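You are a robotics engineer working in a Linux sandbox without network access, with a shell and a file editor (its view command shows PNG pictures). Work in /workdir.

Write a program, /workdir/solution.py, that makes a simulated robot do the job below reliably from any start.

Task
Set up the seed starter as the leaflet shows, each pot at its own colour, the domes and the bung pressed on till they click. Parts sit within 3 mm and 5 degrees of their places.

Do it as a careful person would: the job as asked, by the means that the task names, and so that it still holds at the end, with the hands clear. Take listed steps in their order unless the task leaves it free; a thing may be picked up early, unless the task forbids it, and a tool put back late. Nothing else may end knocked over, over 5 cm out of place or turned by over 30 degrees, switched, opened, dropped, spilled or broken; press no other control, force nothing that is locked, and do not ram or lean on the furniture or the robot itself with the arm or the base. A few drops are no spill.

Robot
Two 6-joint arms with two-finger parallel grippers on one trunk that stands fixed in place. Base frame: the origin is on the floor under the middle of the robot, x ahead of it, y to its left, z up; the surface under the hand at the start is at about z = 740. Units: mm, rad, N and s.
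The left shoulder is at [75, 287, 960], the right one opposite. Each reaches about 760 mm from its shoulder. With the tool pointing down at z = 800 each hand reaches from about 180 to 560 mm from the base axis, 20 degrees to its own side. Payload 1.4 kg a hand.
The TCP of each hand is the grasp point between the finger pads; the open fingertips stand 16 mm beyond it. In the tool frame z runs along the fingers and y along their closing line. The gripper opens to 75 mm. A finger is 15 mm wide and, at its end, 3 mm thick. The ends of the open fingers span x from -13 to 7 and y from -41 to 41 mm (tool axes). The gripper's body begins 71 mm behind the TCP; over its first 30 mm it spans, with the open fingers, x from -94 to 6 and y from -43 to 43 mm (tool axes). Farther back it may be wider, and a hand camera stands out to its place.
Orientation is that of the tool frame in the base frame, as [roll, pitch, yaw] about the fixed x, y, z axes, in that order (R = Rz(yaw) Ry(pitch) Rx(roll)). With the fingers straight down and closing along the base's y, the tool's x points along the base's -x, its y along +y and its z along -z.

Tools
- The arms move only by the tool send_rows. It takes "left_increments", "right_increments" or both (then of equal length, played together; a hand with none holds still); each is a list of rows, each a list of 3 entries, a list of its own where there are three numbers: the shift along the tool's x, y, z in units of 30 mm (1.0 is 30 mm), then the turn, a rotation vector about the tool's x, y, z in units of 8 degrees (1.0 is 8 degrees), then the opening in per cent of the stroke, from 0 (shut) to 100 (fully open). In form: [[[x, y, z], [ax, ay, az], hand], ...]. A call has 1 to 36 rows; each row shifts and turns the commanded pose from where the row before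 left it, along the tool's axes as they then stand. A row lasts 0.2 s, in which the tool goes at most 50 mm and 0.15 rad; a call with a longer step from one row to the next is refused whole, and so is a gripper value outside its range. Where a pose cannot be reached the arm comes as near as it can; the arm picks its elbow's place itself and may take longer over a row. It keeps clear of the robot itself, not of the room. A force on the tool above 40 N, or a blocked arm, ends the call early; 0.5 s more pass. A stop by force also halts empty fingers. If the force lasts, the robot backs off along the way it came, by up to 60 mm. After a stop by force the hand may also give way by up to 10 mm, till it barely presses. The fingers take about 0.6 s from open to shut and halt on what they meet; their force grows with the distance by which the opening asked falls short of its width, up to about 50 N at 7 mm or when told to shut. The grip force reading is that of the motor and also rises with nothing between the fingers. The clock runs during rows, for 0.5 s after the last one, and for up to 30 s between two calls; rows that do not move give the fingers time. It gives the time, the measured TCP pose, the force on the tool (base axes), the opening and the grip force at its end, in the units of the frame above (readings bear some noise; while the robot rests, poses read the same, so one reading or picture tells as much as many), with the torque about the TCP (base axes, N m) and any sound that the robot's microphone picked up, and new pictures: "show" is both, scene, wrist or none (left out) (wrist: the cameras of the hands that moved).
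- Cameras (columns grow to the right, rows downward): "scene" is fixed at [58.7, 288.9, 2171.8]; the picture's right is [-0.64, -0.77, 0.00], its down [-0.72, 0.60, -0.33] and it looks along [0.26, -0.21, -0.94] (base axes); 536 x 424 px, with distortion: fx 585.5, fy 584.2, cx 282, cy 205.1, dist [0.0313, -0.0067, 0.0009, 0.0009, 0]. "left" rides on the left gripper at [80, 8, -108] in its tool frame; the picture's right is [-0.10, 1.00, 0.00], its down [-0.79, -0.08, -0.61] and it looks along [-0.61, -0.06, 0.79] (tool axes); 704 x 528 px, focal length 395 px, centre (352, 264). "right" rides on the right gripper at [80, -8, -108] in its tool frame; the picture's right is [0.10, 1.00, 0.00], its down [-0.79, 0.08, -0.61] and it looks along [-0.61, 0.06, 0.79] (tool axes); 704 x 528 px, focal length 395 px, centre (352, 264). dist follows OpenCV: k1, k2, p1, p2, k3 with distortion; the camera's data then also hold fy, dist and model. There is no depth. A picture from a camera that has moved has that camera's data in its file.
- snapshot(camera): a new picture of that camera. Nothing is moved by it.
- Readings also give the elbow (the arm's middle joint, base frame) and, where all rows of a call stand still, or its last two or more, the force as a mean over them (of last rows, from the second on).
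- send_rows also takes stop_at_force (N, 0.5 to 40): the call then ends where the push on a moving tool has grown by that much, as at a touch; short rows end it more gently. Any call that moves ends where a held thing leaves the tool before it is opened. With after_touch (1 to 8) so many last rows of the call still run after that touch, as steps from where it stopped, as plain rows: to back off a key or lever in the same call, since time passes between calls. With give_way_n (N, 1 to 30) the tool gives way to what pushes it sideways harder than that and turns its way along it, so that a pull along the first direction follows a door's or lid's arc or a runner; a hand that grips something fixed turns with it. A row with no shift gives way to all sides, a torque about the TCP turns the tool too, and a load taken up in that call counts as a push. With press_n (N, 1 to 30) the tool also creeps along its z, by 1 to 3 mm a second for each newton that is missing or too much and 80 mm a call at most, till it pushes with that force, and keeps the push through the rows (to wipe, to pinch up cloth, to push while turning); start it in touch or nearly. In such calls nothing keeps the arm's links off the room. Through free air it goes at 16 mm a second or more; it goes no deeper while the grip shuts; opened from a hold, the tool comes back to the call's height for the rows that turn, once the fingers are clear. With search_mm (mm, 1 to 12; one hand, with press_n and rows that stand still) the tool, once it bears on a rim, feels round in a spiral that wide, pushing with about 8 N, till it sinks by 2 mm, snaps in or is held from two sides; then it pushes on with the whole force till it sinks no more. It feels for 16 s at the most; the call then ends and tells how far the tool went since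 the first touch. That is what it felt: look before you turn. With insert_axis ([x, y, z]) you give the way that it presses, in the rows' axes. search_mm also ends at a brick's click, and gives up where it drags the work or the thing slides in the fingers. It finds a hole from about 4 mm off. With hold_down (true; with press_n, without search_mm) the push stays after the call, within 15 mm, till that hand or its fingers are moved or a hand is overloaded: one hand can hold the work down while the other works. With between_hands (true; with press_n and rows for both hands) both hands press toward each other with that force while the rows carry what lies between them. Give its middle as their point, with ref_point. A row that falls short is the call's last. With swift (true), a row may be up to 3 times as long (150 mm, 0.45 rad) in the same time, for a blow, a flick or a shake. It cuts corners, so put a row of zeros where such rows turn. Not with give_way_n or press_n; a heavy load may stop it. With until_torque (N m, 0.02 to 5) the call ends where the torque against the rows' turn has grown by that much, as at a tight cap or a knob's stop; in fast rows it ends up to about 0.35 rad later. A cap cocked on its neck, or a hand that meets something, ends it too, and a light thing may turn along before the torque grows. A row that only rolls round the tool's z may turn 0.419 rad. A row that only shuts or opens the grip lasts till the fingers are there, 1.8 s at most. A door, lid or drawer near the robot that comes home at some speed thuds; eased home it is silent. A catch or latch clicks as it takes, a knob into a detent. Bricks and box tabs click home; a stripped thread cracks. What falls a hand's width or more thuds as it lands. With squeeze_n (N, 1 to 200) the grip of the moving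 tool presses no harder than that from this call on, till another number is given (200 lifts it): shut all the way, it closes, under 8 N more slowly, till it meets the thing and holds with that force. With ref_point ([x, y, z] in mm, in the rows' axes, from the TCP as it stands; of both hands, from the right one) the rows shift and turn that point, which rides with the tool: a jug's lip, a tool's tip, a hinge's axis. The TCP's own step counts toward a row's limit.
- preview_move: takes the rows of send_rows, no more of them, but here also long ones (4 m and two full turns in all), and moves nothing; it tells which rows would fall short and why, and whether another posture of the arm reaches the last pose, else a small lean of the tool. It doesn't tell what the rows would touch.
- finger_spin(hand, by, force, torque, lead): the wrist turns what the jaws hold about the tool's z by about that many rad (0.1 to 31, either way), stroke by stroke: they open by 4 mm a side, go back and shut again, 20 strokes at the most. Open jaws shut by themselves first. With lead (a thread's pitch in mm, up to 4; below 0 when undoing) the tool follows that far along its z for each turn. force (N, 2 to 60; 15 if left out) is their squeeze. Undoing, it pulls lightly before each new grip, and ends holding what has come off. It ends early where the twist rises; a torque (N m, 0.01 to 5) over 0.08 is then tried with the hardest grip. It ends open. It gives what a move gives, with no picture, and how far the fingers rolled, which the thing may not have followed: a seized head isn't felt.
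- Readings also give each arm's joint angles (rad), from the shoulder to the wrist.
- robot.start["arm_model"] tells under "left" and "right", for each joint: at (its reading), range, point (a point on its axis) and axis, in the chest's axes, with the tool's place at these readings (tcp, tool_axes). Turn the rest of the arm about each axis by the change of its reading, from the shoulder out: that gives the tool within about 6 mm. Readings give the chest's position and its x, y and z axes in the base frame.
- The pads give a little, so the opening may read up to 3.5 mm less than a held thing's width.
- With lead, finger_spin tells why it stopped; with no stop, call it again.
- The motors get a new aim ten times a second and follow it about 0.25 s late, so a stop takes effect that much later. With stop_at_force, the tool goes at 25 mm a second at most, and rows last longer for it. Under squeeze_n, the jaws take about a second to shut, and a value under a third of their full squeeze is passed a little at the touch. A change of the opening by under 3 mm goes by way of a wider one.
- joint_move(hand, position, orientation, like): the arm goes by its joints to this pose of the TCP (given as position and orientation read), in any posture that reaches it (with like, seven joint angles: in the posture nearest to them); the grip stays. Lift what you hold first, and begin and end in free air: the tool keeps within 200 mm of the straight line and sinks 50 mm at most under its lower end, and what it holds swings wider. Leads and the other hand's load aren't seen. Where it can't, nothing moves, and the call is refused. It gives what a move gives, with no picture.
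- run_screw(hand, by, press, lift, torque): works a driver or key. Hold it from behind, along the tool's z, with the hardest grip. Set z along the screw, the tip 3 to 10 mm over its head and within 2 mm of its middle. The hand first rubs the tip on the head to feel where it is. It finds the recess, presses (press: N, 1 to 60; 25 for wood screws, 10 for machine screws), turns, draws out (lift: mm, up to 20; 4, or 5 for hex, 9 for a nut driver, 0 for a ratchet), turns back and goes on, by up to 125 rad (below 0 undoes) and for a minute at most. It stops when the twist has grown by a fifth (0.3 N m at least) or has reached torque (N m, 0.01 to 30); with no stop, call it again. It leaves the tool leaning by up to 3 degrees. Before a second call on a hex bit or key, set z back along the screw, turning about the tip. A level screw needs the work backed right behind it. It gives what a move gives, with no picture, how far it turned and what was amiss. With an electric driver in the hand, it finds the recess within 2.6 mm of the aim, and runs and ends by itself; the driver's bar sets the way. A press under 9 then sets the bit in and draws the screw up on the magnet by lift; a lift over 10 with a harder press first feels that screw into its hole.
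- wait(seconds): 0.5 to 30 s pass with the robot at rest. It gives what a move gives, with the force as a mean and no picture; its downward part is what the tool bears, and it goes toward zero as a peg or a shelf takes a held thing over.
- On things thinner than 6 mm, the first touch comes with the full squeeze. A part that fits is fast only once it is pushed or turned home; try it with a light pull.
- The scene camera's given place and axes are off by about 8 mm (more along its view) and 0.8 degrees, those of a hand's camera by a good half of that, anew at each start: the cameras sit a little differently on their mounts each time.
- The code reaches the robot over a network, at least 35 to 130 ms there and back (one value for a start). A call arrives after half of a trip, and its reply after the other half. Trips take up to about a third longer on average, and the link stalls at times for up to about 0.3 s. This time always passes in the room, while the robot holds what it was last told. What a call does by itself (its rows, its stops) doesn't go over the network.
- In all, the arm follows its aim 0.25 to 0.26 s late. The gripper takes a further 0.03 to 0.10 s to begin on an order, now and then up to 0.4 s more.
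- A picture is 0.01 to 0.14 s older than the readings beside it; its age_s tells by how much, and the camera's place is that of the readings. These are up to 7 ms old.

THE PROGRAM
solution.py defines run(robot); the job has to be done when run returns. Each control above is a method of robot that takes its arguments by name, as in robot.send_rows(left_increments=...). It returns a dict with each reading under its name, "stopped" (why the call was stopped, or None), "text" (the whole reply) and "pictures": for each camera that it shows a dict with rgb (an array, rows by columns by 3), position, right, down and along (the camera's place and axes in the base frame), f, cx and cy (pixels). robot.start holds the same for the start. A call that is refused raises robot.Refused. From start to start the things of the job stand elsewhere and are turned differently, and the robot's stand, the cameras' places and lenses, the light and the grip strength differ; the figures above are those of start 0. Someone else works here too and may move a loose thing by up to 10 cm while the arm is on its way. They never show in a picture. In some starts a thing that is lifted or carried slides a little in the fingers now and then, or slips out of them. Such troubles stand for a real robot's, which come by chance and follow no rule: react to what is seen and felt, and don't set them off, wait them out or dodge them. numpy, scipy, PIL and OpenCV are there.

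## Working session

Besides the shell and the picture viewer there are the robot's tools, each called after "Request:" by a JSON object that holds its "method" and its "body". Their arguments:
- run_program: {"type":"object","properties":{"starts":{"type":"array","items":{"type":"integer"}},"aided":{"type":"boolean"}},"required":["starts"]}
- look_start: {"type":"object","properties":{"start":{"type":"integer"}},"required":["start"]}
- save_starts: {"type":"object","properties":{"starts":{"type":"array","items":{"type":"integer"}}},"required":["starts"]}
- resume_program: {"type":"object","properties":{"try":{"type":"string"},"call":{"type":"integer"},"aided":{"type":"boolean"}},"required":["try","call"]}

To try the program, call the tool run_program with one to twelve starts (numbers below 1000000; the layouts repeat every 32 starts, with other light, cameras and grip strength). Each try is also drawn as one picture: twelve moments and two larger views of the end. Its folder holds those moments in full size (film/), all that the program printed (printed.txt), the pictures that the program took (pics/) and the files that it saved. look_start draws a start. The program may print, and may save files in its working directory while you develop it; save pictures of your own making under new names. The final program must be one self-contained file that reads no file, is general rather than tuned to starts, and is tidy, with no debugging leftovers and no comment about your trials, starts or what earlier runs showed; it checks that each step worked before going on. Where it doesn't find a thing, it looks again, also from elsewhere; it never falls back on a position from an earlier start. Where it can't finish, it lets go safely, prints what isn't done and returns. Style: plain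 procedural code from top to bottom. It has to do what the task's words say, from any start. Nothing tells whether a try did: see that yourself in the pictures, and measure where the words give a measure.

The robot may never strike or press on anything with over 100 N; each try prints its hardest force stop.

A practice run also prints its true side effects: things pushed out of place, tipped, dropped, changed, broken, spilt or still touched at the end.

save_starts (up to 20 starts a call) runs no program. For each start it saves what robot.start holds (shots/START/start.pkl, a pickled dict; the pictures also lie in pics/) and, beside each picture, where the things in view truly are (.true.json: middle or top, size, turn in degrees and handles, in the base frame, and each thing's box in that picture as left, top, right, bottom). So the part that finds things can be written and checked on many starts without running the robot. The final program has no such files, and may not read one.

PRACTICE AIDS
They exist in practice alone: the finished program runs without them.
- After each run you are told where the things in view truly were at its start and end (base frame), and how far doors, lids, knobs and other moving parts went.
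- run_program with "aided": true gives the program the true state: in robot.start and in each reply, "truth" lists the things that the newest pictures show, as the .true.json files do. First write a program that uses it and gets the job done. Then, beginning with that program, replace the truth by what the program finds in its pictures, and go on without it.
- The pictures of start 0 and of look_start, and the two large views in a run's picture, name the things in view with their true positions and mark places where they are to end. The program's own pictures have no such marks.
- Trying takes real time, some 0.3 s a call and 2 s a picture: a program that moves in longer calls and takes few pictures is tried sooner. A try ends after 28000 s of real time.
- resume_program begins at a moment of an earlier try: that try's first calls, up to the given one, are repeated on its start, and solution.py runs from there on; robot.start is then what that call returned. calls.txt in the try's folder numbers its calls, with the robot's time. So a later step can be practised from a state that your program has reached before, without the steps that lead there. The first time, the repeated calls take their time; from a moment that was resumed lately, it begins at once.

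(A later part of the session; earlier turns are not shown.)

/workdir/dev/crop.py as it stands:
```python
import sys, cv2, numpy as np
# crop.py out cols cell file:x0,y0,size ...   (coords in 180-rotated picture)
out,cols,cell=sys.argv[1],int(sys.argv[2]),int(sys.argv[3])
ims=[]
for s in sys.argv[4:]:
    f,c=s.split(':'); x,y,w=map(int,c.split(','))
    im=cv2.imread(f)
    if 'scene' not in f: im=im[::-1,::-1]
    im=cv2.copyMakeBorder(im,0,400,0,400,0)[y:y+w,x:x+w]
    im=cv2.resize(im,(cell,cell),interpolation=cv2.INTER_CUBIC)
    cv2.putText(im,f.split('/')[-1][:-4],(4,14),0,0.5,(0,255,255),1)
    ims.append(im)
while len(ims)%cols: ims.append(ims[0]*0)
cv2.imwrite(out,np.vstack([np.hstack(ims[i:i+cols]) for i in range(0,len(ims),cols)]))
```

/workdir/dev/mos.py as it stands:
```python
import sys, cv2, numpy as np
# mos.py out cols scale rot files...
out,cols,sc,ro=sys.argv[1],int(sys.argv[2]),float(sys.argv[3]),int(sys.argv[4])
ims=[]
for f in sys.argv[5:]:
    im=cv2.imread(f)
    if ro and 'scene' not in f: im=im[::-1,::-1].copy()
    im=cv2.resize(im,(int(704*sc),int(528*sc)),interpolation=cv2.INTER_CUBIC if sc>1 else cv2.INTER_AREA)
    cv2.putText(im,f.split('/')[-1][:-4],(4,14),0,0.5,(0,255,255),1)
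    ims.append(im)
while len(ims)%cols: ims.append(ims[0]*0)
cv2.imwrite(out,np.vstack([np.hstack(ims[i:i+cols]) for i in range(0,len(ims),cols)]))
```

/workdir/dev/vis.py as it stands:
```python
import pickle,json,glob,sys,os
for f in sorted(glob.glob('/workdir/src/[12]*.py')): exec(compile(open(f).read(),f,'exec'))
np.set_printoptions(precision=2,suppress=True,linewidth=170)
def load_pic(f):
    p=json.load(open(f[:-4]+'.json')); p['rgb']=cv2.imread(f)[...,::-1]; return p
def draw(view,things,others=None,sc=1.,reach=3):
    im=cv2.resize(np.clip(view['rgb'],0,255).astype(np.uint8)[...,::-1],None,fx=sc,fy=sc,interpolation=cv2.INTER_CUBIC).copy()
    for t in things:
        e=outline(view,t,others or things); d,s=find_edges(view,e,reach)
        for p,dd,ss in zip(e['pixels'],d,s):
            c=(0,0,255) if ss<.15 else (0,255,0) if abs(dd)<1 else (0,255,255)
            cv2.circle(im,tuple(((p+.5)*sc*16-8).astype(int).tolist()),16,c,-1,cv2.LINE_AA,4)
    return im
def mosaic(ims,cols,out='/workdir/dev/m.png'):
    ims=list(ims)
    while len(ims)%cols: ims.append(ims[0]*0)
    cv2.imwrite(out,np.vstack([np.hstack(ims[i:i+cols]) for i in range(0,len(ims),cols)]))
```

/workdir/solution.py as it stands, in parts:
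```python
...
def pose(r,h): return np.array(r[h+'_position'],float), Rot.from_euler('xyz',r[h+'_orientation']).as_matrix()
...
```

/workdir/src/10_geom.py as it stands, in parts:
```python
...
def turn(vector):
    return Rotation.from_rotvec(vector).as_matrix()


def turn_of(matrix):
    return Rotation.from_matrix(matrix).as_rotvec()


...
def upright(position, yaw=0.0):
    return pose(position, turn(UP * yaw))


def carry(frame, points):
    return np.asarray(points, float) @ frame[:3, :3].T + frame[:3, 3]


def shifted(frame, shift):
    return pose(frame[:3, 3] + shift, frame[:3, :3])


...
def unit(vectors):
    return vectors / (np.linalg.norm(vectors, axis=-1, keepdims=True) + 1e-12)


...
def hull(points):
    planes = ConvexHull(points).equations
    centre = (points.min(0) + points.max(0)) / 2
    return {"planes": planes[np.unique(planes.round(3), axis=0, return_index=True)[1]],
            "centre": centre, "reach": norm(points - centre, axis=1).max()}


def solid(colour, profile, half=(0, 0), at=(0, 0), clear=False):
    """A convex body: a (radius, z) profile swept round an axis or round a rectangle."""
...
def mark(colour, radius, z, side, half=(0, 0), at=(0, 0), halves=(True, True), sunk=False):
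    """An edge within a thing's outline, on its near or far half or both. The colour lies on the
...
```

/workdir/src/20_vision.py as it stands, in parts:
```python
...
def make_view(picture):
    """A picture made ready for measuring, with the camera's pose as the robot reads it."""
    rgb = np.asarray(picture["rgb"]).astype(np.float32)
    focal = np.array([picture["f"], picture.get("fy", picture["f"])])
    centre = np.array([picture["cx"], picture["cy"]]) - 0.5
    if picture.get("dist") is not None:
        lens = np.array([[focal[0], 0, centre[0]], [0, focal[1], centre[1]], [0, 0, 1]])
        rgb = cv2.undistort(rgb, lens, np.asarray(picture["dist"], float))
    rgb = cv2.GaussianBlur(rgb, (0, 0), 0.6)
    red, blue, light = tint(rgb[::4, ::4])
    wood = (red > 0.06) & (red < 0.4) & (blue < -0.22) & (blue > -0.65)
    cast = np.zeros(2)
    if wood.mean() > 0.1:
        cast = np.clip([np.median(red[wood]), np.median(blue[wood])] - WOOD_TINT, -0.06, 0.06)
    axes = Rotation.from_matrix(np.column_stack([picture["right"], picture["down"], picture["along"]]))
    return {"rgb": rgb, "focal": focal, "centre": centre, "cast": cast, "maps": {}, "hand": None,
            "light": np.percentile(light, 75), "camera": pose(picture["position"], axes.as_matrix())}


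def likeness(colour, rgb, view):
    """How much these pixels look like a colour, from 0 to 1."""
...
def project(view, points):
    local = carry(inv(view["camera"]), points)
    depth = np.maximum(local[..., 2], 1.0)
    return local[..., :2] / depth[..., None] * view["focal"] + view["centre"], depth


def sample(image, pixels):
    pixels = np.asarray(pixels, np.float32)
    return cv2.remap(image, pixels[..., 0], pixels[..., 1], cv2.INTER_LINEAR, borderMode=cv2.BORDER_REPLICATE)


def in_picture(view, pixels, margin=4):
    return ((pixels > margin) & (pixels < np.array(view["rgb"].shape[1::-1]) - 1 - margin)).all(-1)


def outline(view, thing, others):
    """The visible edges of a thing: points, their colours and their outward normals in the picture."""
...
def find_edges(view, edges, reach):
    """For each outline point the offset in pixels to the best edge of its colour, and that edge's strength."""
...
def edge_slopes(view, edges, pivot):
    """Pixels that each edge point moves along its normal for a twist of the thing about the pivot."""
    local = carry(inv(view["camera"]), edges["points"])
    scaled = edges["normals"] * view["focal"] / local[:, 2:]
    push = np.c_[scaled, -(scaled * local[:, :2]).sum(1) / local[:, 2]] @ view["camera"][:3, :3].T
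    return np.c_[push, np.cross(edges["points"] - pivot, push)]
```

```bash
cd /workdir
cat > src/12_parts.py <<'E'

# ---------------------------------------------------------------- the kit (mm, each part from its foot)

TABLE, BOARD = 740.0, 748.0
COLOURS = ("purple", "orange", "blue")
POT_HOLES = ((-8, 95), (-8, 29), (-8, -37))
STEM_HOLE, FILLER_HOLE = (20, -105), (-28, -105)
TROUGH_FLOOR, TROUGH_RIM, DECK_SEAT, DECK_THICKNESS = 4.0, 56.0, 50.0, 5.8
NEAR, FAR = (True, False), (False, True)


def pot_shape(colour):
    return [solid(colour, [(20, 0), (21, 1), (23.5, 30)]), solid(colour, [(28.3, 30), (28.3, 34.6)]),
            solid(colour, [(24.7, 34.6), (24.7, 47), (23.7, 48)]), mark("light", 21.6, 48, "out")]


def deck_shape():
    half, top = (55.7, 130.7), DECK_THICKNESS
    shape = [solid(None, [(0.3, 0), (0.3, top)], half), solid("shade", [(0.3, top), (0.3, 28)], (2.8, 96), (48, 29)),
             mark("green", 0.3, top, "in", half, halves=FAR), mark("light", 0.3, top, "in", half, halves=NEAR),
             mark("shade", 0.3, 0, "above", half, halves=NEAR)]
    for at, radius in [(hole, 24.6) for hole in POT_HOLES] + [(FILLER_HOLE, 10.9), (STEM_HOLE, 5.9)]:
        shape += [mark("green", radius, top, "out", at=at, halves=NEAR),
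                  mark("light", radius, top, "out", at=at, halves=FAR)]
        if radius > 8:
            shape.append(mark("shade", radius, 0, "above", at=at, halves=FAR, sunk=True))
    return shape


SHAPES = {
    "trough": [solid("pale", [(0.3, 0), (2.9, 1.1), (4, 3.7), (4, 52.3), (2.9, 54.9), (0.3, 56)], (59, 134)),
               mark("light", 0.3, TROUGH_RIM, "out", (56.6, 131.7)),
               mark("light", 13, 20.3, "out", at=STEM_HOLE, sunk=True)],
    "deck": deck_shape(),
    "float": [solid("pale", [(12.6, 0), (12.6, 18.1), (11.1, 19.6)]), solid("red", [(3.9, 19.6), (3.9, 75), (1.5, 78)])],
    "block": [solid("brown", [(15.8, 0), (17.3, 1.5), (20.8, 53.3), (18.7, 56.9)])],
    "dome": [solid("teal", [(28, 4), (28, 37.1), (25, 45), (10, 49.9)], clear=True),
             solid("green", [(7.8, 49.9), (7.8, 63), (6.8, 64)]),
             mark("shade", 28.1, 0, "above", halves=NEAR), mark("shade", 27.8, 0, "above", halves=FAR),
             mark("shade", 28.1, 4, "below")],
    "bung": [solid("yellow", [(8.9, 0), (10.1, 1.5), (10.1, 8)]), solid("yellow", [(15.4, 8), (15.4, 10.9)]),
             solid("yellow", [(11.6, 10.9), (11.6, 25), (10.6, 26)])],
    **{colour: pot_shape(colour) for colour in COLOURS}}

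# For each kind: half sizes along x and y, height, and the colour, height and radius of its most telling patch.
SIZES = {"trough": (63, 138, 56), "deck": (56, 131, 28), "float": (13, 13, 78), "block": (21, 21, 68),
         "dome": (28, 28, 64), "bung": (16, 16, 26), **{colour: (29, 29, 48) for colour in COLOURS}}
PATCHES = {"trough": ("pale", 35, 80), "deck": ("green", 5, 80), "float": ("red", 50, 8), "block": ("brown", 35, 20),
           "dome": ("green", 57, 8), "bung": ("yellow", 15, 13), **{colour: (colour, 35, 26) for colour in COLOURS}}
E
cat > src/15_grip.py <<'E'

# ---------------------------------------------------------------- the gripper (tool frame)

STROKE = 75.0
# The edge of the finger on the +y side as its camera sees it: down its back, round the tip and up its pad.
FINGER_EDGE = np.array([[6.3, 22.6, -48.1], [5.8, 7.5, -10.8], [5.8, 2.8, 15.6], [5.3, 0.4, 17.8],
                        [-7.5, -0.3, 14.7], [-54.1, 2.3, -38.3]])
FINGER_CORNER = np.array([5.8, 0.0, 16.5])


def finger_shape(side):
    """The edges of a fully open finger."""
    corners = (FINGER_EDGE + [0, STROKE / 2, 0]) * [1, side, 1]
    shape = []
    for i, count, away in ((0, 14, (0, side, 0)), (1, 10, (0, side, 0)), (3, 4, (0, -side, 0)), (4, 16, (0, -side, 0))):
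        line = corners[i + 1] - corners[i]
        shape.append({"colour": "black", "points": corners[i] + np.linspace(0.15, 0.88, count)[:, None] * line,
                      "along": np.tile(unit(line), (count, 1)), "away": np.tile(away, (count, 1)),
                      "out": np.zeros((count, 3)), "halves": (True, True), "sunk": True})
    return shape


def gripper_shape(opening):
    """The fingers and the gripper's body, a little too large, as they hide things from a camera."""
    tip = [[7, -1, 18.5], [7, 3.6, 18.5], [-8.5, -1, 16], [-8.5, 3.6, 16]]
    waist = [[7, -0.5, -10], [7, 8.5, -10], [-32, -0.5, -10], [-32, 8.5, -10]]
    root = [[7, 1, -57], [7, 29, -57], [-74, 1, -57], [-74, 29, -57], [7, 25, -46]]
    width = max(opening / 2 + 30, 50)
    pieces = [np.array([[x, y, z] for x in (-94, 8) for y in (-width, width) for z in (-240, -55)], float)]
    for side in (-1, 1):
        pieces += [(np.array(piece) + [0, opening / 2, 0]) * [1, side, 1] for piece in (tip + waist, waist + root)]
    return [{"colour": None, "clear": False, **hull(piece)} for piece in pieces]

E
cat > src/17_arm.py <<'E'

# ---------------------------------------------------------------- the arms

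HANDS = ("left", "right")
JOINTS = [0, 1, 3, 4, 5, 6]
MIDDLE_POSTURE = np.array([0, 0.75, 1.25, 1.1, 1.57, 0])
FRICTION_LAG = np.array([0.0047, 0.016, 0.010, 0.011, 0.0085, 0.006])
FINGERS_DOWN = np.diag([-1.0, 1.0, -1.0])


def leaning(heading, lean):
    """Tool axes with the fingers closing level and leaning from straight down towards the heading."""
    return turn(UP * heading) @ turn([0, -np.radians(lean), 0]) @ FINGERS_DOWN


def make_arm(start, hand):
    model = start["arm_model"][hand]
    chest = pose(start["chest position"], Rotation.from_matrix(np.transpose(start["chest axes"])).as_matrix())
    limits = np.array(model["range"])[JOINTS]
    tool = pose(model["tcp"], Rotation.from_matrix(np.transpose(model["tool_axes"])).as_matrix())
    arm = {"at": np.array(model["at"])[JOINTS], "points": carry(chest, np.array(model["point"])[JOINTS]),
           "axes": unit(np.array(model["axis"])[JOINTS] @ chest[:3, :3].T), "tool": chest @ tool,
           "low": limits[:, 0] + [0.05, 0.05, 0.3, 0.04, 0.05, 0.05], "high": limits[:, 1] - 0.04,
           "errors": np.r_[np.zeros(9), np.radians([0.8, 0.3, 0.9])],
           "lag": np.array([-FRICTION_LAG, FRICTION_LAG])}
    arm["middle"] = read_tool(arm, MIDDLE_POSTURE)[1][:3]
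    return arm


def read_tool(arm, angles):
    """The tool's pose as the motors read it at these angles, and its twist for a turn of each joint."""
    chain, points, axes = np.eye(4), [], []
    for point, axis, step in zip(arm["points"], arm["axes"], turn(arm["axes"] * (angles - arm["at"])[:, None])):
        points.append(carry(chain, point))
        axes.append(chain[:3, :3] @ axis)
        chain = chain @ pose(point - step @ point, step)
    tool = chain @ arm["tool"]
    return tool, np.vstack([np.cross(axes, tool[:3, 3] - points).T, np.transpose(axes)])


def true_tool(arm, angles):
    """The same with the arm's errors (joint zeros, a shift, sag), and the tool's twist for each of those."""
    zeros, shift, sag = arm["errors"][:6], arm["errors"][6:9], arm["errors"][9:]
    levers = -read_tool(arm, angles)[1][2, 1:4] / 500
    tool, slopes = read_tool(arm, angles + zeros + np.r_[0, sag * levers, 0, 0])
    by_error = np.hstack([slopes - np.vstack([arm["middle"], np.zeros((3, 6))]), np.eye(6)[:, :3], slopes[:, 1:4] * levers])
    return shifted(tool, shift - arm["middle"] @ zeros), slopes, by_error


def solve_angles(arm, model, target, angles, limited=True):
    """Joint angles that bring the tool to the target, and by how many mm they miss it."""
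    scale = np.array([1, 1, 1, 250, 250, 250])
    for _ in range(40):
        tool, slopes = model(arm, angles)[:2]
        miss = np.r_[target[:3, 3] - tool[:3, 3], turn_of(target[:3, :3] @ tool[:3, :3].T)] * scale
        if norm(miss) < 0.02:
            break
        slopes = slopes * scale[:, None]
        step = np.linalg.solve(slopes.T @ slopes + 9 * np.eye(6), slopes.T @ miss)
        before, angles = angles, angles + step * min(1, 0.3 / abs(step).max())
        if limited:
            angles = np.clip(angles, arm["low"], arm["high"])
        if abs(angles - before).max() < 1e-5:
            break
    return angles, norm(miss)

E
cat > src/25_world.py <<'E'

# ---------------------------------------------------------------- what is known of the room
# Hands, cameras and parts are nodes of a tree. Each has a pose on its parent, and one Kalman filter holds
# the uncertainty of all these poses and of the arms' errors. Every picture refines them together.

PLAY = (1.2, 1.2, 1.2, 0.3, 0.3, 0.3)
ARM_SPREAD = np.r_[np.radians([1, 1.5, 1.5, 3, 3, 4]), 6, 6, 6, np.radians([0.5, 0.5, 0.5])]


def spread_of(spread):
    """A covariance from three spreads in mm and three in degrees."""
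    return np.diag(np.r_[spread[:3], np.radians(spread[3:])] ** 2)


def new_states(world, covariance):
    first = len(world["cov"])
    world["cov"] = np.pad(world["cov"], (0, len(covariance)))
    world["cov"][first:, first:] = covariance
    return slice(first, len(world["cov"]))


def add_node(world, name, parent, local, spread, shape=(), kind=None):
    node = {"name": name, "parent": parent, "local": local, "shape": shape, "kind": kind, "support": 0.0,
            "seen": 0.0, "states": new_states(world, spread_of(spread))}
    world["nodes"][name] = node
    refresh(world)
    return node


def refresh(world):
    """Work out every node's pose in the base frame."""
    def place(node):
        if "arm" in node:
            return node["model"][0] @ node["local"]
        return node["local"] if node["parent"] is None else place(node["parent"]) @ node["local"]

    for node in world["nodes"].values():
        if "arm" in node:
            node["model"] = true_tool(node["arm"], node["angles"])
    for node in world["nodes"].values():
        node["pose"] = place(node)


def twists(world, node):
    """The node's twist about the base's origin for a change of each state."""
    result = np.zeros((6, len(world["cov"])))
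    while node is not None:
        about = np.eye(6)
        about[:3, 3:] = np.cross(np.eye(3), node["pose"][:3, 3])
        result[:, node["states"]] = about @ np.kron(np.eye(2), node["pose"][:3, :3])
        if "arm" in node:
            result[:, node["arm"]["states"]] = about @ node["model"][2]
        node = node["parent"]
    return result


def nudge(world, change):
    for node in world["nodes"].values():
        step = change[node["states"]]
        node["local"] = node["local"] @ pose(step[:3], turn(step[3:]))
        if "arm" in node:
            node["arm"]["errors"] = node["arm"]["errors"] + change[node["arm"]["states"]]
    refresh(world)


def loosen(world, node, spread):
    world["cov"][node["states"], node["states"]] += spread_of(spread)


def set_node(world, node, parent, place, spread):
    """Put a node on a parent at a pose in the base frame, and forget what was known of it."""
    node["parent"], node["local"] = parent, place if parent is None else inv(parent["pose"]) @ place
    world["cov"][node["states"]] = world["cov"][:, node["states"]] = 0
    loosen(world, node, spread)
    refresh(world)


def parts_of(world):
    return [node for node in world["nodes"].values() if node["kind"]]


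def root_of(node):
    return node if node["parent"] is None else root_of(node["parent"])


def take_reply(world, reply):
    """Bring the hands up to date with a reply's readings."""
    world["reply"] = reply
    for name in HANDS:
        hand = world["nodes"][name]
        reading = pose(reply[name + "_position"], Rotation.from_euler("xyz", reply[name + "_orientation"]).as_matrix())
        coarse = np.array(reply[name + "_joint angles"])[JOINTS]
        angles = solve_angles(hand["arm"], read_tool, reading, coarse, limited=False)[0]
        kept = np.exp(-np.sqrt(norm(angles - hand["angles"])))
        hand["local"] = pose(hand["local"][:3, 3] * kept, turn(turn_of(hand["local"][:3, :3]) * kept))
        world["cov"][hand["states"]] *= kept
        world["cov"][:, hand["states"]] *= kept
        loosen(world, hand, np.multiply(PLAY, np.sqrt(1 - kept ** 2)))
        if abs(reply[name + "_opening"] - hand["opening"]) > 0.4:
            hand["opening"] = reply[name + "_opening"]
            hand["shape"] = gripper_shape(hand["opening"])
        hand["angles"], hand["reading"] = angles, reading
    refresh(world)


def make_world(robot):
    start = robot.start
    world = {"robot": robot, "nodes": {}, "cov": np.zeros((0, 0))}
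    add_node(world, "scene camera", None, make_view(start["pictures"]["scene"])["camera"], (5, 5, 12, 0.6, 0.6, 0.6))
    for name, side in zip(HANDS, (1, -1)):
        hand = add_node(world, name, None, np.eye(4), PLAY)
        arm = make_arm(start, name)
        arm["states"] = new_states(world, np.diag(ARM_SPREAD ** 2))
        hand.update(arm=arm, angles=arm["at"], opening=-1.0, grip=100.0, held=None, side=side)
        axes = [[-0.0975 * side, -0.7869, -0.6093], [0.9952, -0.077 * side, -0.0598 * side], [0, -0.6122, 0.7907]]
        mount = pose((80, 8 * side, -108), Rotation.from_matrix(axes).as_matrix())
        hand["camera"] = add_node(world, name + " camera", hand, mount, (2.6, 2.6, 6.5, 0.3, 0.3, 0.3))
        hand["fingers"] = [add_node(world, f"{name} finger {way}", hand, np.eye(4), (0.1, 0.1, 0.1, 0, 0, 0),
                                    finger_shape(way)) for way in (1, -1)]
    take_reply(world, start)
    for name in HANDS:
        world["nodes"][name]["aim"] = world["nodes"][name]["reading"]
    return world


# ---------------------------------------------------------------- measuring in pictures


def edges_of(world, view, node):
    view["camera"] = view["node"]["pose"]
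    hiding = [world["nodes"][name] for name in HANDS] + parts_of(world) if node["kind"] else []
    return outline(view, node, [other for other in hiding if not other.get("lost")])


def state_slopes(world, view, node, edges):
    return edge_slopes(view, edges, np.zeros(3)) @ (twists(world, node) - twists(world, view["node"]))


def colour_map(view, colour):
    if colour not in view["maps"]:
        view["maps"][colour] = cv2.GaussianBlur(likeness(colour, view["rgb"], view).astype(np.float32), (0, 0), 1.2)
    return view["maps"][colour]


def region_score(view, edges, pixels, gap):
    """For each placing of an outline (rows of pixels), how well it has its colours inside and not outside."""
    total = np.zeros(len(pixels))
    for colour in set(edges["colours"]) - {"light", "shade"}:
        rows = edges["colours"] == colour
        image, step = colour_map(view, colour), gap * edges["normals"][rows]
        drop = sample(image, pixels[:, rows] - step) - sample(image, pixels[:, rows] + step)
        total += np.maximum(drop, 0) @ edges["weight"][rows]
    return total


def grid(span, step):
    line = np.arange(-int(span / step), int(span / step) + 1) * step
    return np.stack(np.meshgrid(line, line), -1).reshape(-1, 2)


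def rough_offsets(world, view, nodes):
    """Slide and roll the outlines of these nodes together, as far as they may be off, to where they fit best."""
    outlines = [edges_of(world, view, node) for node in nodes]
    slopes = np.vstack([state_slopes(world, view, node, edges) for node, edges in zip(nodes, outlines)])
    if len(slopes) < 10:
        return {}
    span = np.clip(3.5 * np.percentile(np.sqrt(((slopes @ world["cov"]) * slopes).sum(1)), 80), 8, 90)
    few = {key: np.concatenate([edges[key] for edges in outlines])[::len(slopes) // 400 + 1] for key in outlines[0]}
    centre = few["pixels"].mean(0)
    size = np.sqrt(((few["pixels"] - centre) ** 2).sum(1).mean())
    step = max(2, span / 22)
    shifts, best = grid(span, step), (0, np.eye(2), np.zeros(2))
    most = min(0.5 * span / size, 0.2)
    for roll in np.linspace(-most, most, 2 * min(int(most * size / step), 5) + 3):
        rolled = turn(UP * roll)[:2, :2]
        scores = region_score(view, few, (few["pixels"] - centre) @ rolled.T + centre + shifts[:, None], step + 0.5)
        scores *= 1 - 0.15 * (shifts ** 2).sum(1) / span ** 2 - 0.05 * (roll / most) ** 2
        if scores.max() > best[0]:
            best = scores.max(), rolled, shifts[scores.argmax()]
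    moves = [(edges["pixels"] - centre) @ (best[1] - np.eye(2)).T + best[2] for edges in outlines]
    return {node["name"]: (edges, (move * edges["normals"]).sum(1), edges["weight"] / 8)
            for node, edges, move in zip(nodes, outlines, moves)}


def fine_offsets(world, view, nodes, reach):
    """The offsets of these nodes' outlines to the nearest edges. Notes how much of each has an edge on it."""
    found = {}
    for node in nodes:
        edges = edges_of(world, view, node)
        offsets, strength = find_edges(view, edges, reach)
        node["seen"] = edges["weight"].sum()
        node["support"] = edges["weight"] @ ((strength > 0.12) & (abs(offsets) < 1.3)) / (node["seen"] + 1e-6)
        found[node["name"]] = edges, offsets, strength * edges["weight"] / (1 + (2.5 * offsets / reach) ** 2) / 1.5
    return found


def filter_step(world, view, found, moved):
    """One Gauss-Newton step of the filter's update. Gives the whole change so far and the new covariance."""
    size = len(moved)
    information, pull = np.zeros((size, size)), np.zeros(size)
    for name, (edges, offsets, weight) in found.items():
        slopes = state_slopes(world, view, world["nodes"][name], edges)
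        information += slopes.T @ (slopes * weight[:, None])
        pull += slopes.T @ (weight * offsets)
    covariance = np.linalg.solve(np.eye(size) + world["cov"] @ information, world["cov"])
    total = covariance @ (pull + information @ moved)
    nudge(world, total - moved)
    return total, (covariance + covariance.T) / 2


def fit(world, view, groups, reaches=(7, 5, 4, 3, 2.5, 2, 2)):
    """Fit groups of nodes to a picture. Nodes whose outlines find too few edges are left out."""
    nodes = [node for group in groups for node in group]
    moved, found = np.zeros(len(world["cov"])), {}
    for group in groups:
        if group:
            found.update(rough_offsets(world, view, group))
    moved, covariance = filter_step(world, view, found, moved)
    used = nodes
    for i, reach in enumerate(reaches):
        found = fine_offsets(world, view, used, reach)
        used = [node for node in used if node["seen"] > 2 and (i < 3 or node["support"] > 0.3)]
        moved, covariance = filter_step(world, view, {node["name"]: found[node["name"]] for node in used}, moved)
    world["cov"] = covariance
    fine_offsets(world, view, nodes, 2)


def view_from(world, camera, picture):
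    return {**make_view(picture), "node": camera, "camera": camera["pose"]}


def candidates(view, kind, area, count):
    """Places in an area (x0, x1, y0, y1) where a view from above shows a patch like that of this kind."""
    colour, height, radius = PATCHES[kind]
    x, y = np.meshgrid(np.arange(area[0], area[1], 2.0), np.arange(area[2], area[3], 2.0))
    pixels = project(view, np.dstack([x, y, 0 * x + BOARD + height]))[0]
    plan = sample(colour_map(view, colour), pixels) * in_picture(view, pixels)
    blob = cv2.GaussianBlur(plan, (0, 0), radius / 3) - 0.8 * cv2.GaussianBlur(plan, (0, 0), radius / 1.5)
    peaks = np.argwhere((blob >= cv2.dilate(blob, np.ones((11, 11)))) & (blob > 0.01))
    peaks = sorted(map(tuple, peaks), key=lambda peak: -blob[peak])[:count]
    return [np.array([x[peak], y[peak]]) for peak in peaks]


def search(world, view, kind, area):
    """Poses at which a part of this kind seems to stand in the area, each with a score, the best first."""
    view["camera"] = view["node"]["pose"]
    large = kind in ("trough", "deck")
    hands = [world["nodes"][name] for name in HANDS]
    results = []
    for spot in candidates(view, kind, area, 4 if large else 10):
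        place, yaw = np.r_[spot, TABLE if kind == "trough" else BOARD], 0.0
        stages = ((60, 5, 0.5, 13), (8, 1.5, 0.06, 9)) if large else ((30, 3, 0, 1), (5, 1, 0, 1))
        for span, step, swing, count in stages:
            shifts, options = np.pad(grid(span, step), ((0, 0), (0, 1))), []
            for angle in yaw + np.linspace(-swing, swing, count):
                edges = outline(view, {"shape": SHAPES[kind], "pose": upright(place, angle)}, hands)
                edges = {key: value[::len(value) // 150 + 1] for key, value in edges.items()}
                coloured = ~np.isin(edges["colours"], ("light", "shade"))
                pixels, depth = project(view, edges["points"] + shifts[:, None])
                gap = max(1.5, 0.8 * step * view["focal"][0] / depth.mean()) if coloured.any() else 0
                scores = region_score(view, edges, pixels, gap) / (edges["weight"] @ coloured + 3)
                options.append((scores.max(), angle, place + shifts[scores.argmax()]))
            score, yaw, place = max(options, key=lambda option: option[0])
        results.append((score, upright(place, yaw)))
    return sorted(results, key=lambda result: -result[0])

E
sed -i 's/"maps": {}, "hand": None,/"maps": {},/' src/20_vision.py
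cat > dev/t3.py <<'E'
exec(open('/workdir/dev/vis.py').read())
import time
NAME={'seed starter trough':'trough','water level float':'float','seed starter deck':'deck','purple starter pot':'purple','orange starter pot':'orange','blue starter pot':'blue','compost block':'block','seedling dome':'dome','filler bung':'bung'}
for k in eval(sys.argv[1]):
    t0=time.time()
    st=pickle.load(open(f'shots/{k}/start.pkl','rb'));w=make_world(type('R',(),{'start':st}))
    v=view_from(w,w['nodes']['scene camera'],st['pictures']['scene'])
    tr=[(NAME[t['name']],np.array(t['centre'][:2]),t['yaw']+90) for t in json.load(open(f'shots/{k}/pics/000_scene.true.json'))['things'] if t['name'] in NAME]
    o=[]
    for kind in SHAPES:
        R=search(w,v,kind,(250,720,-560,640));keep=[]
        for s,p in R:
            if all(norm(p[:2,3]-q[:2,3])>35 for _,q in keep): keep.append((s,p))
        n=3 if kind in('block','dome') else 1
        T=[t for t in tr if t[0]==kind]
        f=lambda s,p:f"{s:.2f}"+('' if T and min(norm(p[:2,3]-t[1]) for t in T)<35 else '!')
        o.append(kind[:2]+' '+','.join(f(*r) for r in keep[:n])+'/'+(f'{keep[n][0]:.2f}' if len(keep)>n else '-'))
    fo=[]
    for h in HANDS:
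        H=w['nodes'][h];v=view_from(w,H['camera'],st['pictures'][h]);fit(w,v,[[f] for f in H['fingers']])
        ids,M=pickle.load(open('dev/mounts.pkl','rb'));m=M[ids[k,h]]
        fo.append(f"{norm(H['camera']['local'][:3,3]*[1,H['side'],1]-[80,8,-108]-m[:3]):.1f} s{min(f['support'] for f in H['fingers']):.1f}")
    print(k,' '.join(o),fo,f'{time.time()-t0:.0f}s')
E
python3 dev/t3.py "range(32)"
```

```text
0 tr 0.55/0.12 de 0.49/0.12 fl 0.43/0.06 bl 0.43,0.40,0.39/0.21 do 0.41,0.40,0.40/0.15 bu 0.52/- pu 0.60/0.15 or 0.49/0.12 bl 0.59/0.16 ['0.7 s0.8', '0.1 s0.6'] 3s
1 tr 0.53/0.31 de 0.48/0.12 fl 0.37/0.07 bl 0.46,0.46,0.45/0.29 do 0.42,0.41,0.41/0.15 bu 0.51/0.08 pu 0.60/0.14 or 0.46/0.10 bl 0.59/0.17 ['0.7 s0.7', '0.2 s0.8'] 3s
2 tr 0.52/0.10 de 0.47/0.12 fl 0.37/0.30 bl 0.48,0.42,0.41/0.35 do 0.44,0.44,0.43/0.24 bu 0.56/- pu 0.58/0.14 or 0.44/0.14 bl 0.64/0.14 ['0.8 s1.0', '0.1 s0.8'] 3s
3 tr 0.57/0.13 de 0.49/0.14 fl 0.20!/0.06 bl 0.48,0.46,0.46/0.26 do 0.42,0.42,0.42/0.22 bu 0.55/- pu 0.14!/0.00 or 0.45/0.13 bl 0.56/0.15 ['9.4 s0.8', '1.0 s0.8'] 3s
4 tr 0.50/0.22 de 0.44/0.07 fl 0.48/0.12 bl 0.44,0.42,0.37/0.22 do 0.42,0.41,0.41/0.16 bu 0.52/0.13 pu 0.54/0.11 or 0.30/0.07 bl 0.47/0.12 ['0.2 s1.0', '26.5 s0.6'] 3s
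5 tr 0.52/0.14 de 0.49/0.15 fl 0.35/0.23 bl 0.49,0.48,0.45/0.27 do 0.40,0.39,0.39/0.19 bu 0.53/0.07 pu 0.60/0.14 or 0.46/0.09 bl 0.56/0.15 ['0.8 s0.9', '0.4 s0.9'] 3s
6 tr 0.59/0.29 de 0.52/0.09 fl 0.36/0.24 bl 0.39,0.36,0.35/0.17 do 0.45,0.45,0.44/0.19 bu 0.55/0.07 pu 0.61/0.14 or 0.39/0.04 bl 0.55/0.16 ['0.5 s0.9', '0.4 s0.9'] 2s
7 tr 0.56/0.13 de 0.48/0.13 fl 0.35/0.12 bl 0.48,0.47,0.45/0.26 do 0.40,0.40,0.39/0.21 bu 0.53/- pu 0.56/0.14 or 0.41/0.09 bl 0.60/0.15 ['0.5 s0.9', '0.1 s0.9'] 3s
8 tr 0.60/0.22 de 0.50/0.13 fl 0.43/0.15 bl 0.45,0.37,0.36/0.28 do 0.42,0.42,0.41/0.19 bu 0.11!/0.05 pu 0.66/0.15 or 0.50/0.08 bl 0.65/0.19 ['0.1 s0.9', '0.5 s0.9'] 2s
9 tr 0.55/0.15 de 0.53/0.14 fl 0.44/0.12 bl 0.45,0.44,0.43/0.33 do 0.44,0.43,0.43/0.18 bu 0.57/0.10 pu 0.67/0.15 or 0.50/0.09 bl 0.62/0.16 ['0.2 s0.9', '0.2 s0.8'] 3s
10 tr 0.54/0.12 de 0.46/0.17 fl 0.32/0.23 bl 0.46,0.46,0.44/0.20 do 0.43,0.42,0.42/0.20 bu 0.50/- pu 0.57/0.14 or 0.36/0.08 bl 0.55/0.15 ['0.3 s0.9', '0.6 s0.8'] 3s
11 tr 0.55/0.22 de 0.49/0.16 fl 0.32/0.23 bl 0.49,0.49,0.47/0.25 do 0.42,0.42,0.42/0.18 bu 0.54/0.07 pu 0.59/0.17 or 0.53/0.06 bl 0.59/0.16 ['0.3 s1.0', '0.8 s0.9'] 3s
12 tr 0.57/0.09 de 0.44/0.13 fl 0.35/0.23 bl 0.45,0.44,0.43/0.31 do 0.42,0.42,0.41/0.18 bu 0.50/0.06 pu 0.64/0.14 or 0.44/0.10 bl 0.58/0.15 ['0.4 s0.9', '0.5 s0.8'] 3s
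13 tr 0.57/0.21 de 0.51/0.16 fl 0.42/0.21 bl 0.35,0.29,0.29!/0.23 do 0.45,0.44,0.44/0.20 bu 0.55/0.08 pu 0.66/0.15 or 0.43/0.11 bl 0.65/0.17 ['0.2 s0.9', '0.5 s0.8'] 3s
14 tr 0.60/0.11 de 0.51/0.14 fl 0.42/0.17 bl 0.49,0.47,0.44/0.20 do 0.43,0.43,0.43/0.18 bu 0.56/0.10 pu 0.65/0.15 or 0.45/0.10 bl 0.60/0.18 ['0.6 s0.9', '0.3 s0.7'] 3s
15 tr 0.54/0.14 de 0.49/0.16 fl 0.37/0.16 bl 0.47,0.46,0.45/0.25 do 0.43,0.43,0.41/0.20 bu 0.55/- pu 0.57/0.15 or 0.46/0.09 bl 0.61/0.18 ['0.4 s1.0', '0.3 s0.9'] 3s
16 tr 0.57/0.26 de 0.52/0.14 fl 0.44/0.15 bl 0.36,0.31!,0.30/0.27 do 0.44,0.43,0.43/0.19 bu 0.54/0.09 pu 0.62/0.15 or 0.47/0.08 bl 0.61/0.16 ['0.3 s0.9', '0.5 s0.9'] 3s
17 tr 0.42/0.14 de 0.51/0.06 fl 0.18!/0.16 bl 0.37!,0.33!,0.33!/0.32 do 0.32!,0.31!,0.17!/0.13 bu 0.00!/- pu 0.58/0.14 or 0.49/0.15 bl 0.55/0.16 ['0.5 s0.9', '0.5 s0.8'] 3s
18 tr 0.53/0.09 de 0.52/0.14 fl 0.42/0.18 bl 0.38,0.37,0.35/0.32 do 0.43,0.43,0.43/0.19 bu 0.53/0.09 pu 0.66/0.16 or 0.48/0.11 bl 0.66/0.19 ['0.2 s0.9', '0.5 s0.8'] 3s
19 tr 0.57/0.19 de 0.47/0.14 fl 0.37/0.22 bl 0.38,0.37,0.36/0.18 do 0.40,0.40,0.39/0.19 bu 0.53/- pu 0.60/0.14 or 0.50/0.14 bl 0.57/0.16 ['0.2 s0.8', '4.4 s0.0'] 3s
20 tr 0.53/0.11 de 0.47/0.15 fl 0.36/0.09 bl 0.45,0.44,0.44/0.34 do 0.42,0.42,0.42/0.20 bu 0.52/0.07 pu 0.59/0.16 or 0.44/0.08 bl 0.59/0.15 ['0.2 s0.8', '0.3 s0.8'] 3s
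21 tr 0.22!/0.13 de 0.49/0.12 fl 0.32/0.28 bl 0.47,0.46,0.46/0.27 do 0.43,0.43,0.43/0.19 bu 0.53/0.07 pu 0.59/0.17 or 0.46/0.11 bl 0.58/0.16 ['0.2 s0.9', '0.2 s0.9'] 3s
22 tr 0.58/0.29 de 0.51/0.14 fl 0.43/0.15 bl 0.48,0.44,0.37/0.26 do 0.45,0.44,0.44/0.18 bu /- pu 0.61/0.15 or 0.48/0.13 bl 0.62/0.15 ['0.1 s1.0', '0.1 s0.9'] 3s
23 tr 0.55/0.25 de 0.51/0.15 fl 0.40/0.30 bl 0.51,0.50,0.49/0.40 do 0.45,0.44,0.43/0.24 bu 0.57/0.11 pu 0.59/0.15 or 0.41/0.09 bl 0.56/0.15 ['0.4 s1.0', '0.4 s0.9'] 3s
24 tr 0.55/0.19 de 0.48/0.13 fl 0.36/0.14 bl 0.47,0.46,0.44/0.31 do 0.41,0.40,0.40/0.18 bu 0.51/0.07 pu 0.63/0.14 or 0.45/0.16 bl 0.59/0.16 ['0.3 s0.9', '0.4 s1.0'] 2s
25 tr 0.62/0.32 de 0.52/0.16 fl 0.45/0.16 bl 0.37,0.32!,0.26/0.25 do 0.44,0.44,0.43/0.20 bu 0.30/- pu 0.67/0.14 or 0.45/0.14 bl 0.65/0.18 ['0.1 s0.9', '0.3 s0.9'] 3s
26 tr 0.53/0.18 de 0.52/0.06 fl 0.39/0.16 bl 0.43!,0.41!,0.40/0.22 do 0.41!,0.40!,0.40/0.19 bu 0.55!/- pu 0.43/0.16 or 0.46/0.08 bl 0.59/0.15 ['0.2 s0.9', '0.8 s1.0'] 3s
27 tr 0.55/0.24 de 0.50/0.16 fl 0.42/0.20 bl 0.49,0.46,0.44/0.31 do 0.41,0.40,0.40/0.20 bu 0.58/0.12 pu 0.55/0.14 or 0.32/0.16 bl 0.49/0.15 ['1.0 s1.0', '0.2 s0.8'] 3s
28 tr 0.58/0.11 de 0.48/0.14 fl 0.35/0.08 bl 0.46,0.45,0.45/0.20 do 0.39,0.38,0.38/0.20 bu 0.54/0.05 pu 0.59/0.15 or 0.45/0.12 bl 0.55/0.17 ['0.4 s0.9', '0.1 s0.7'] 3s
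29 tr 0.56/0.45 de 0.47/0.14 fl 0.32/0.21 bl 0.45,0.45,0.42/0.30 do 0.43,0.43,0.43/0.19 bu 0.56/0.09 pu 0.57/0.12 or 0.38/0.10 bl 0.60/0.16 ['0.5 s1.0', '0.1 s0.9'] 3s
30 tr 0.55/0.09 de 0.50/0.14 fl 0.08!/0.07 bl 0.48,0.47,0.46/0.25 do 0.43,0.43,0.43/0.19 bu 0.52/0.08 pu 0.59/0.14 or 0.48/0.09 bl 0.60/0.15 ['0.4 s0.9', '0.3 s0.8'] 3s
31 tr 0.57/0.14 de 0.50/0.13 fl 0.32/0.29 bl 0.49,0.45,0.45/0.17 do 0.42,0.42,0.41/0.20 bu 0.49/0.07 pu 0.60/0.12 or 0.56/0.13 bl 0.59/0.15 ['0.5 s1.0', '0.5 s0.8'] 3s
```

```bash
cd /workdir; ls -la . src dev runs; wc -l src/* dev/*.py
```

```text
.:
total 44
drwxr-xr-x  8 agent agent 4096 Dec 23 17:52 .
drwxr-xr-x 22 root  root  4096 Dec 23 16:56 ..
drwxr-xr-x  2 agent agent 4096 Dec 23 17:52 dev
drwxr-xr-x  2 agent agent 4096 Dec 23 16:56 pics
drwxr-xr-x  6 agent agent 4096 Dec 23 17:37 runs
drwxr-xr-x 34 agent agent 4096 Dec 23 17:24 shots
-rw-r--r--  1 agent agent 4113 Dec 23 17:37 solution.py
drwxr-xr-x  2 agent agent 4096 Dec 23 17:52 src
drwxr-xr-x  3 agent agent 4096 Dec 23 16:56 start0

dev:
total 16828
drwxr-xr-x 2 agent agent    4096 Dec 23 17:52 .
drwxr-xr-x 8 agent agent    4096 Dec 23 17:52 ..
-rw-r--r-- 1 agent agent    3034 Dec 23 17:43 cal1.py
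-rw-r--r-- 1 agent agent   10715 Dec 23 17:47 cal2.pkl
-rw-r--r-- 1 agent agent    3084 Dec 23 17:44 cal2.py
-rw-r--r-- 1 agent agent    1371 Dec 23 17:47 cal3.py
-rw-r--r-- 1 agent agent    6522 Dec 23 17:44 cams.pkl
-rw-r--r-- 1 agent agent    1232 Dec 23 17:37 col.py
-rw-r--r-- 1 agent agent     648 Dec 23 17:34 crop.py
-rw-r--r-- 1 agent agent    1506 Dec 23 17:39 fing0.py
-rw-r--r-- 1 agent agent    1120 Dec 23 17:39 fing1.py
-rw-r--r-- 1 agent agent    3802 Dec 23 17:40 fing2.py
-rw-r--r-- 1 agent agent    1398 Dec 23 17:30 kin.py
-rw-r--r-- 1 agent agent    1590 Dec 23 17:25 lib0.py
-rw-r--r-- 1 agent agent 2528262 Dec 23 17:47 m.png
-rw-r--r-- 1 agent agent 2712752 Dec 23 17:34 m2.png
-rw-r--r-- 1 agent agent     576 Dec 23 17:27 mos.py
-rw-r--r-- 1 agent agent    3754 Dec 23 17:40 mounts.pkl
-rw-r--r-- 1 agent agent    1385 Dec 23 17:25 ov.py
-rw-r--r-- 1 agent agent 3279512 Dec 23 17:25 scenes0.png
-rw-r--r-- 1 agent agent 3295082 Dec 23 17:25 scenes1.png
-rw-r--r-- 1 agent agent 3310069 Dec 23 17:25 scenes2.png
-rw-r--r-- 1 agent agent 1987074 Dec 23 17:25 scenes3.png
-rw-r--r-- 1 agent agent    2496 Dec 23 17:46 shapes_p.py
-rw-r--r-- 1 agent agent    1293 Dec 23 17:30 t1.py
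-rw-r--r-- 1 agent agent    1240 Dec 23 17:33 t2.py
-rw-r--r-- 1 agent agent    1555 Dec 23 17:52 t3.py
-rw-r--r-- 1 agent agent     987 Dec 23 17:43 vis.py

runs:
total 24
drwxr-xr-x 6 agent agent 4096 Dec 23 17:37 .
drwxr-xr-x 8 agent agent 4096 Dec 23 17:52 ..
drwxr-xr-x 3 agent agent 4096 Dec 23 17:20 002_start1
drwxr-xr-x 4 agent agent 4096 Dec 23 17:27 004_start0
drwxr-xr-x 4 agent agent 4096 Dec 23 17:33 005_start5
drwxr-xr-x 4 agent agent 4096 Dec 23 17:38 006_start5

src:
total 52
drwxr-xr-x 2 agent agent  4096 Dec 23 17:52 .
drwxr-xr-x 8 agent agent  4096 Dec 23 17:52 ..
-rw-r--r-- 1 agent agent  6725 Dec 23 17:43 10_geom.py
-rw-r--r-- 1 agent agent  2936 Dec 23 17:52 12_parts.py
-rw-r--r-- 1 agent agent  1793 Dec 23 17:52 15_grip.py
-rw-r--r-- 1 agent agent  3246 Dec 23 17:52 17_arm.py
-rw-r--r-- 1 agent agent  6968 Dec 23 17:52 20_vision.py
-rw-r--r-- 1 agent agent 12772 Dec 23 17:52 25_world.py
  166 src/10_geom.py
   49 src/12_parts.py
   33 src/15_grip.py
   66 src/17_arm.py
  138 src/20_vision.py
  266 src/25_world.py
   45 dev/cal1.py
   52 dev/cal2.py
   23 dev/cal3.py
   15 dev/col.py
   14 dev/crop.py
   21 dev/fing0.py
   19 dev/fing1.py
   63 dev/fing2.py
   32 dev/kin.py
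   32 dev/lib0.py
   12 dev/mos.py
   21 dev/ov.py
   23 dev/shapes_p.py
   21 dev/t1.py
   21 dev/t2.py
   23 dev/t3.py
   17 dev/vis.py
 1172 total
```

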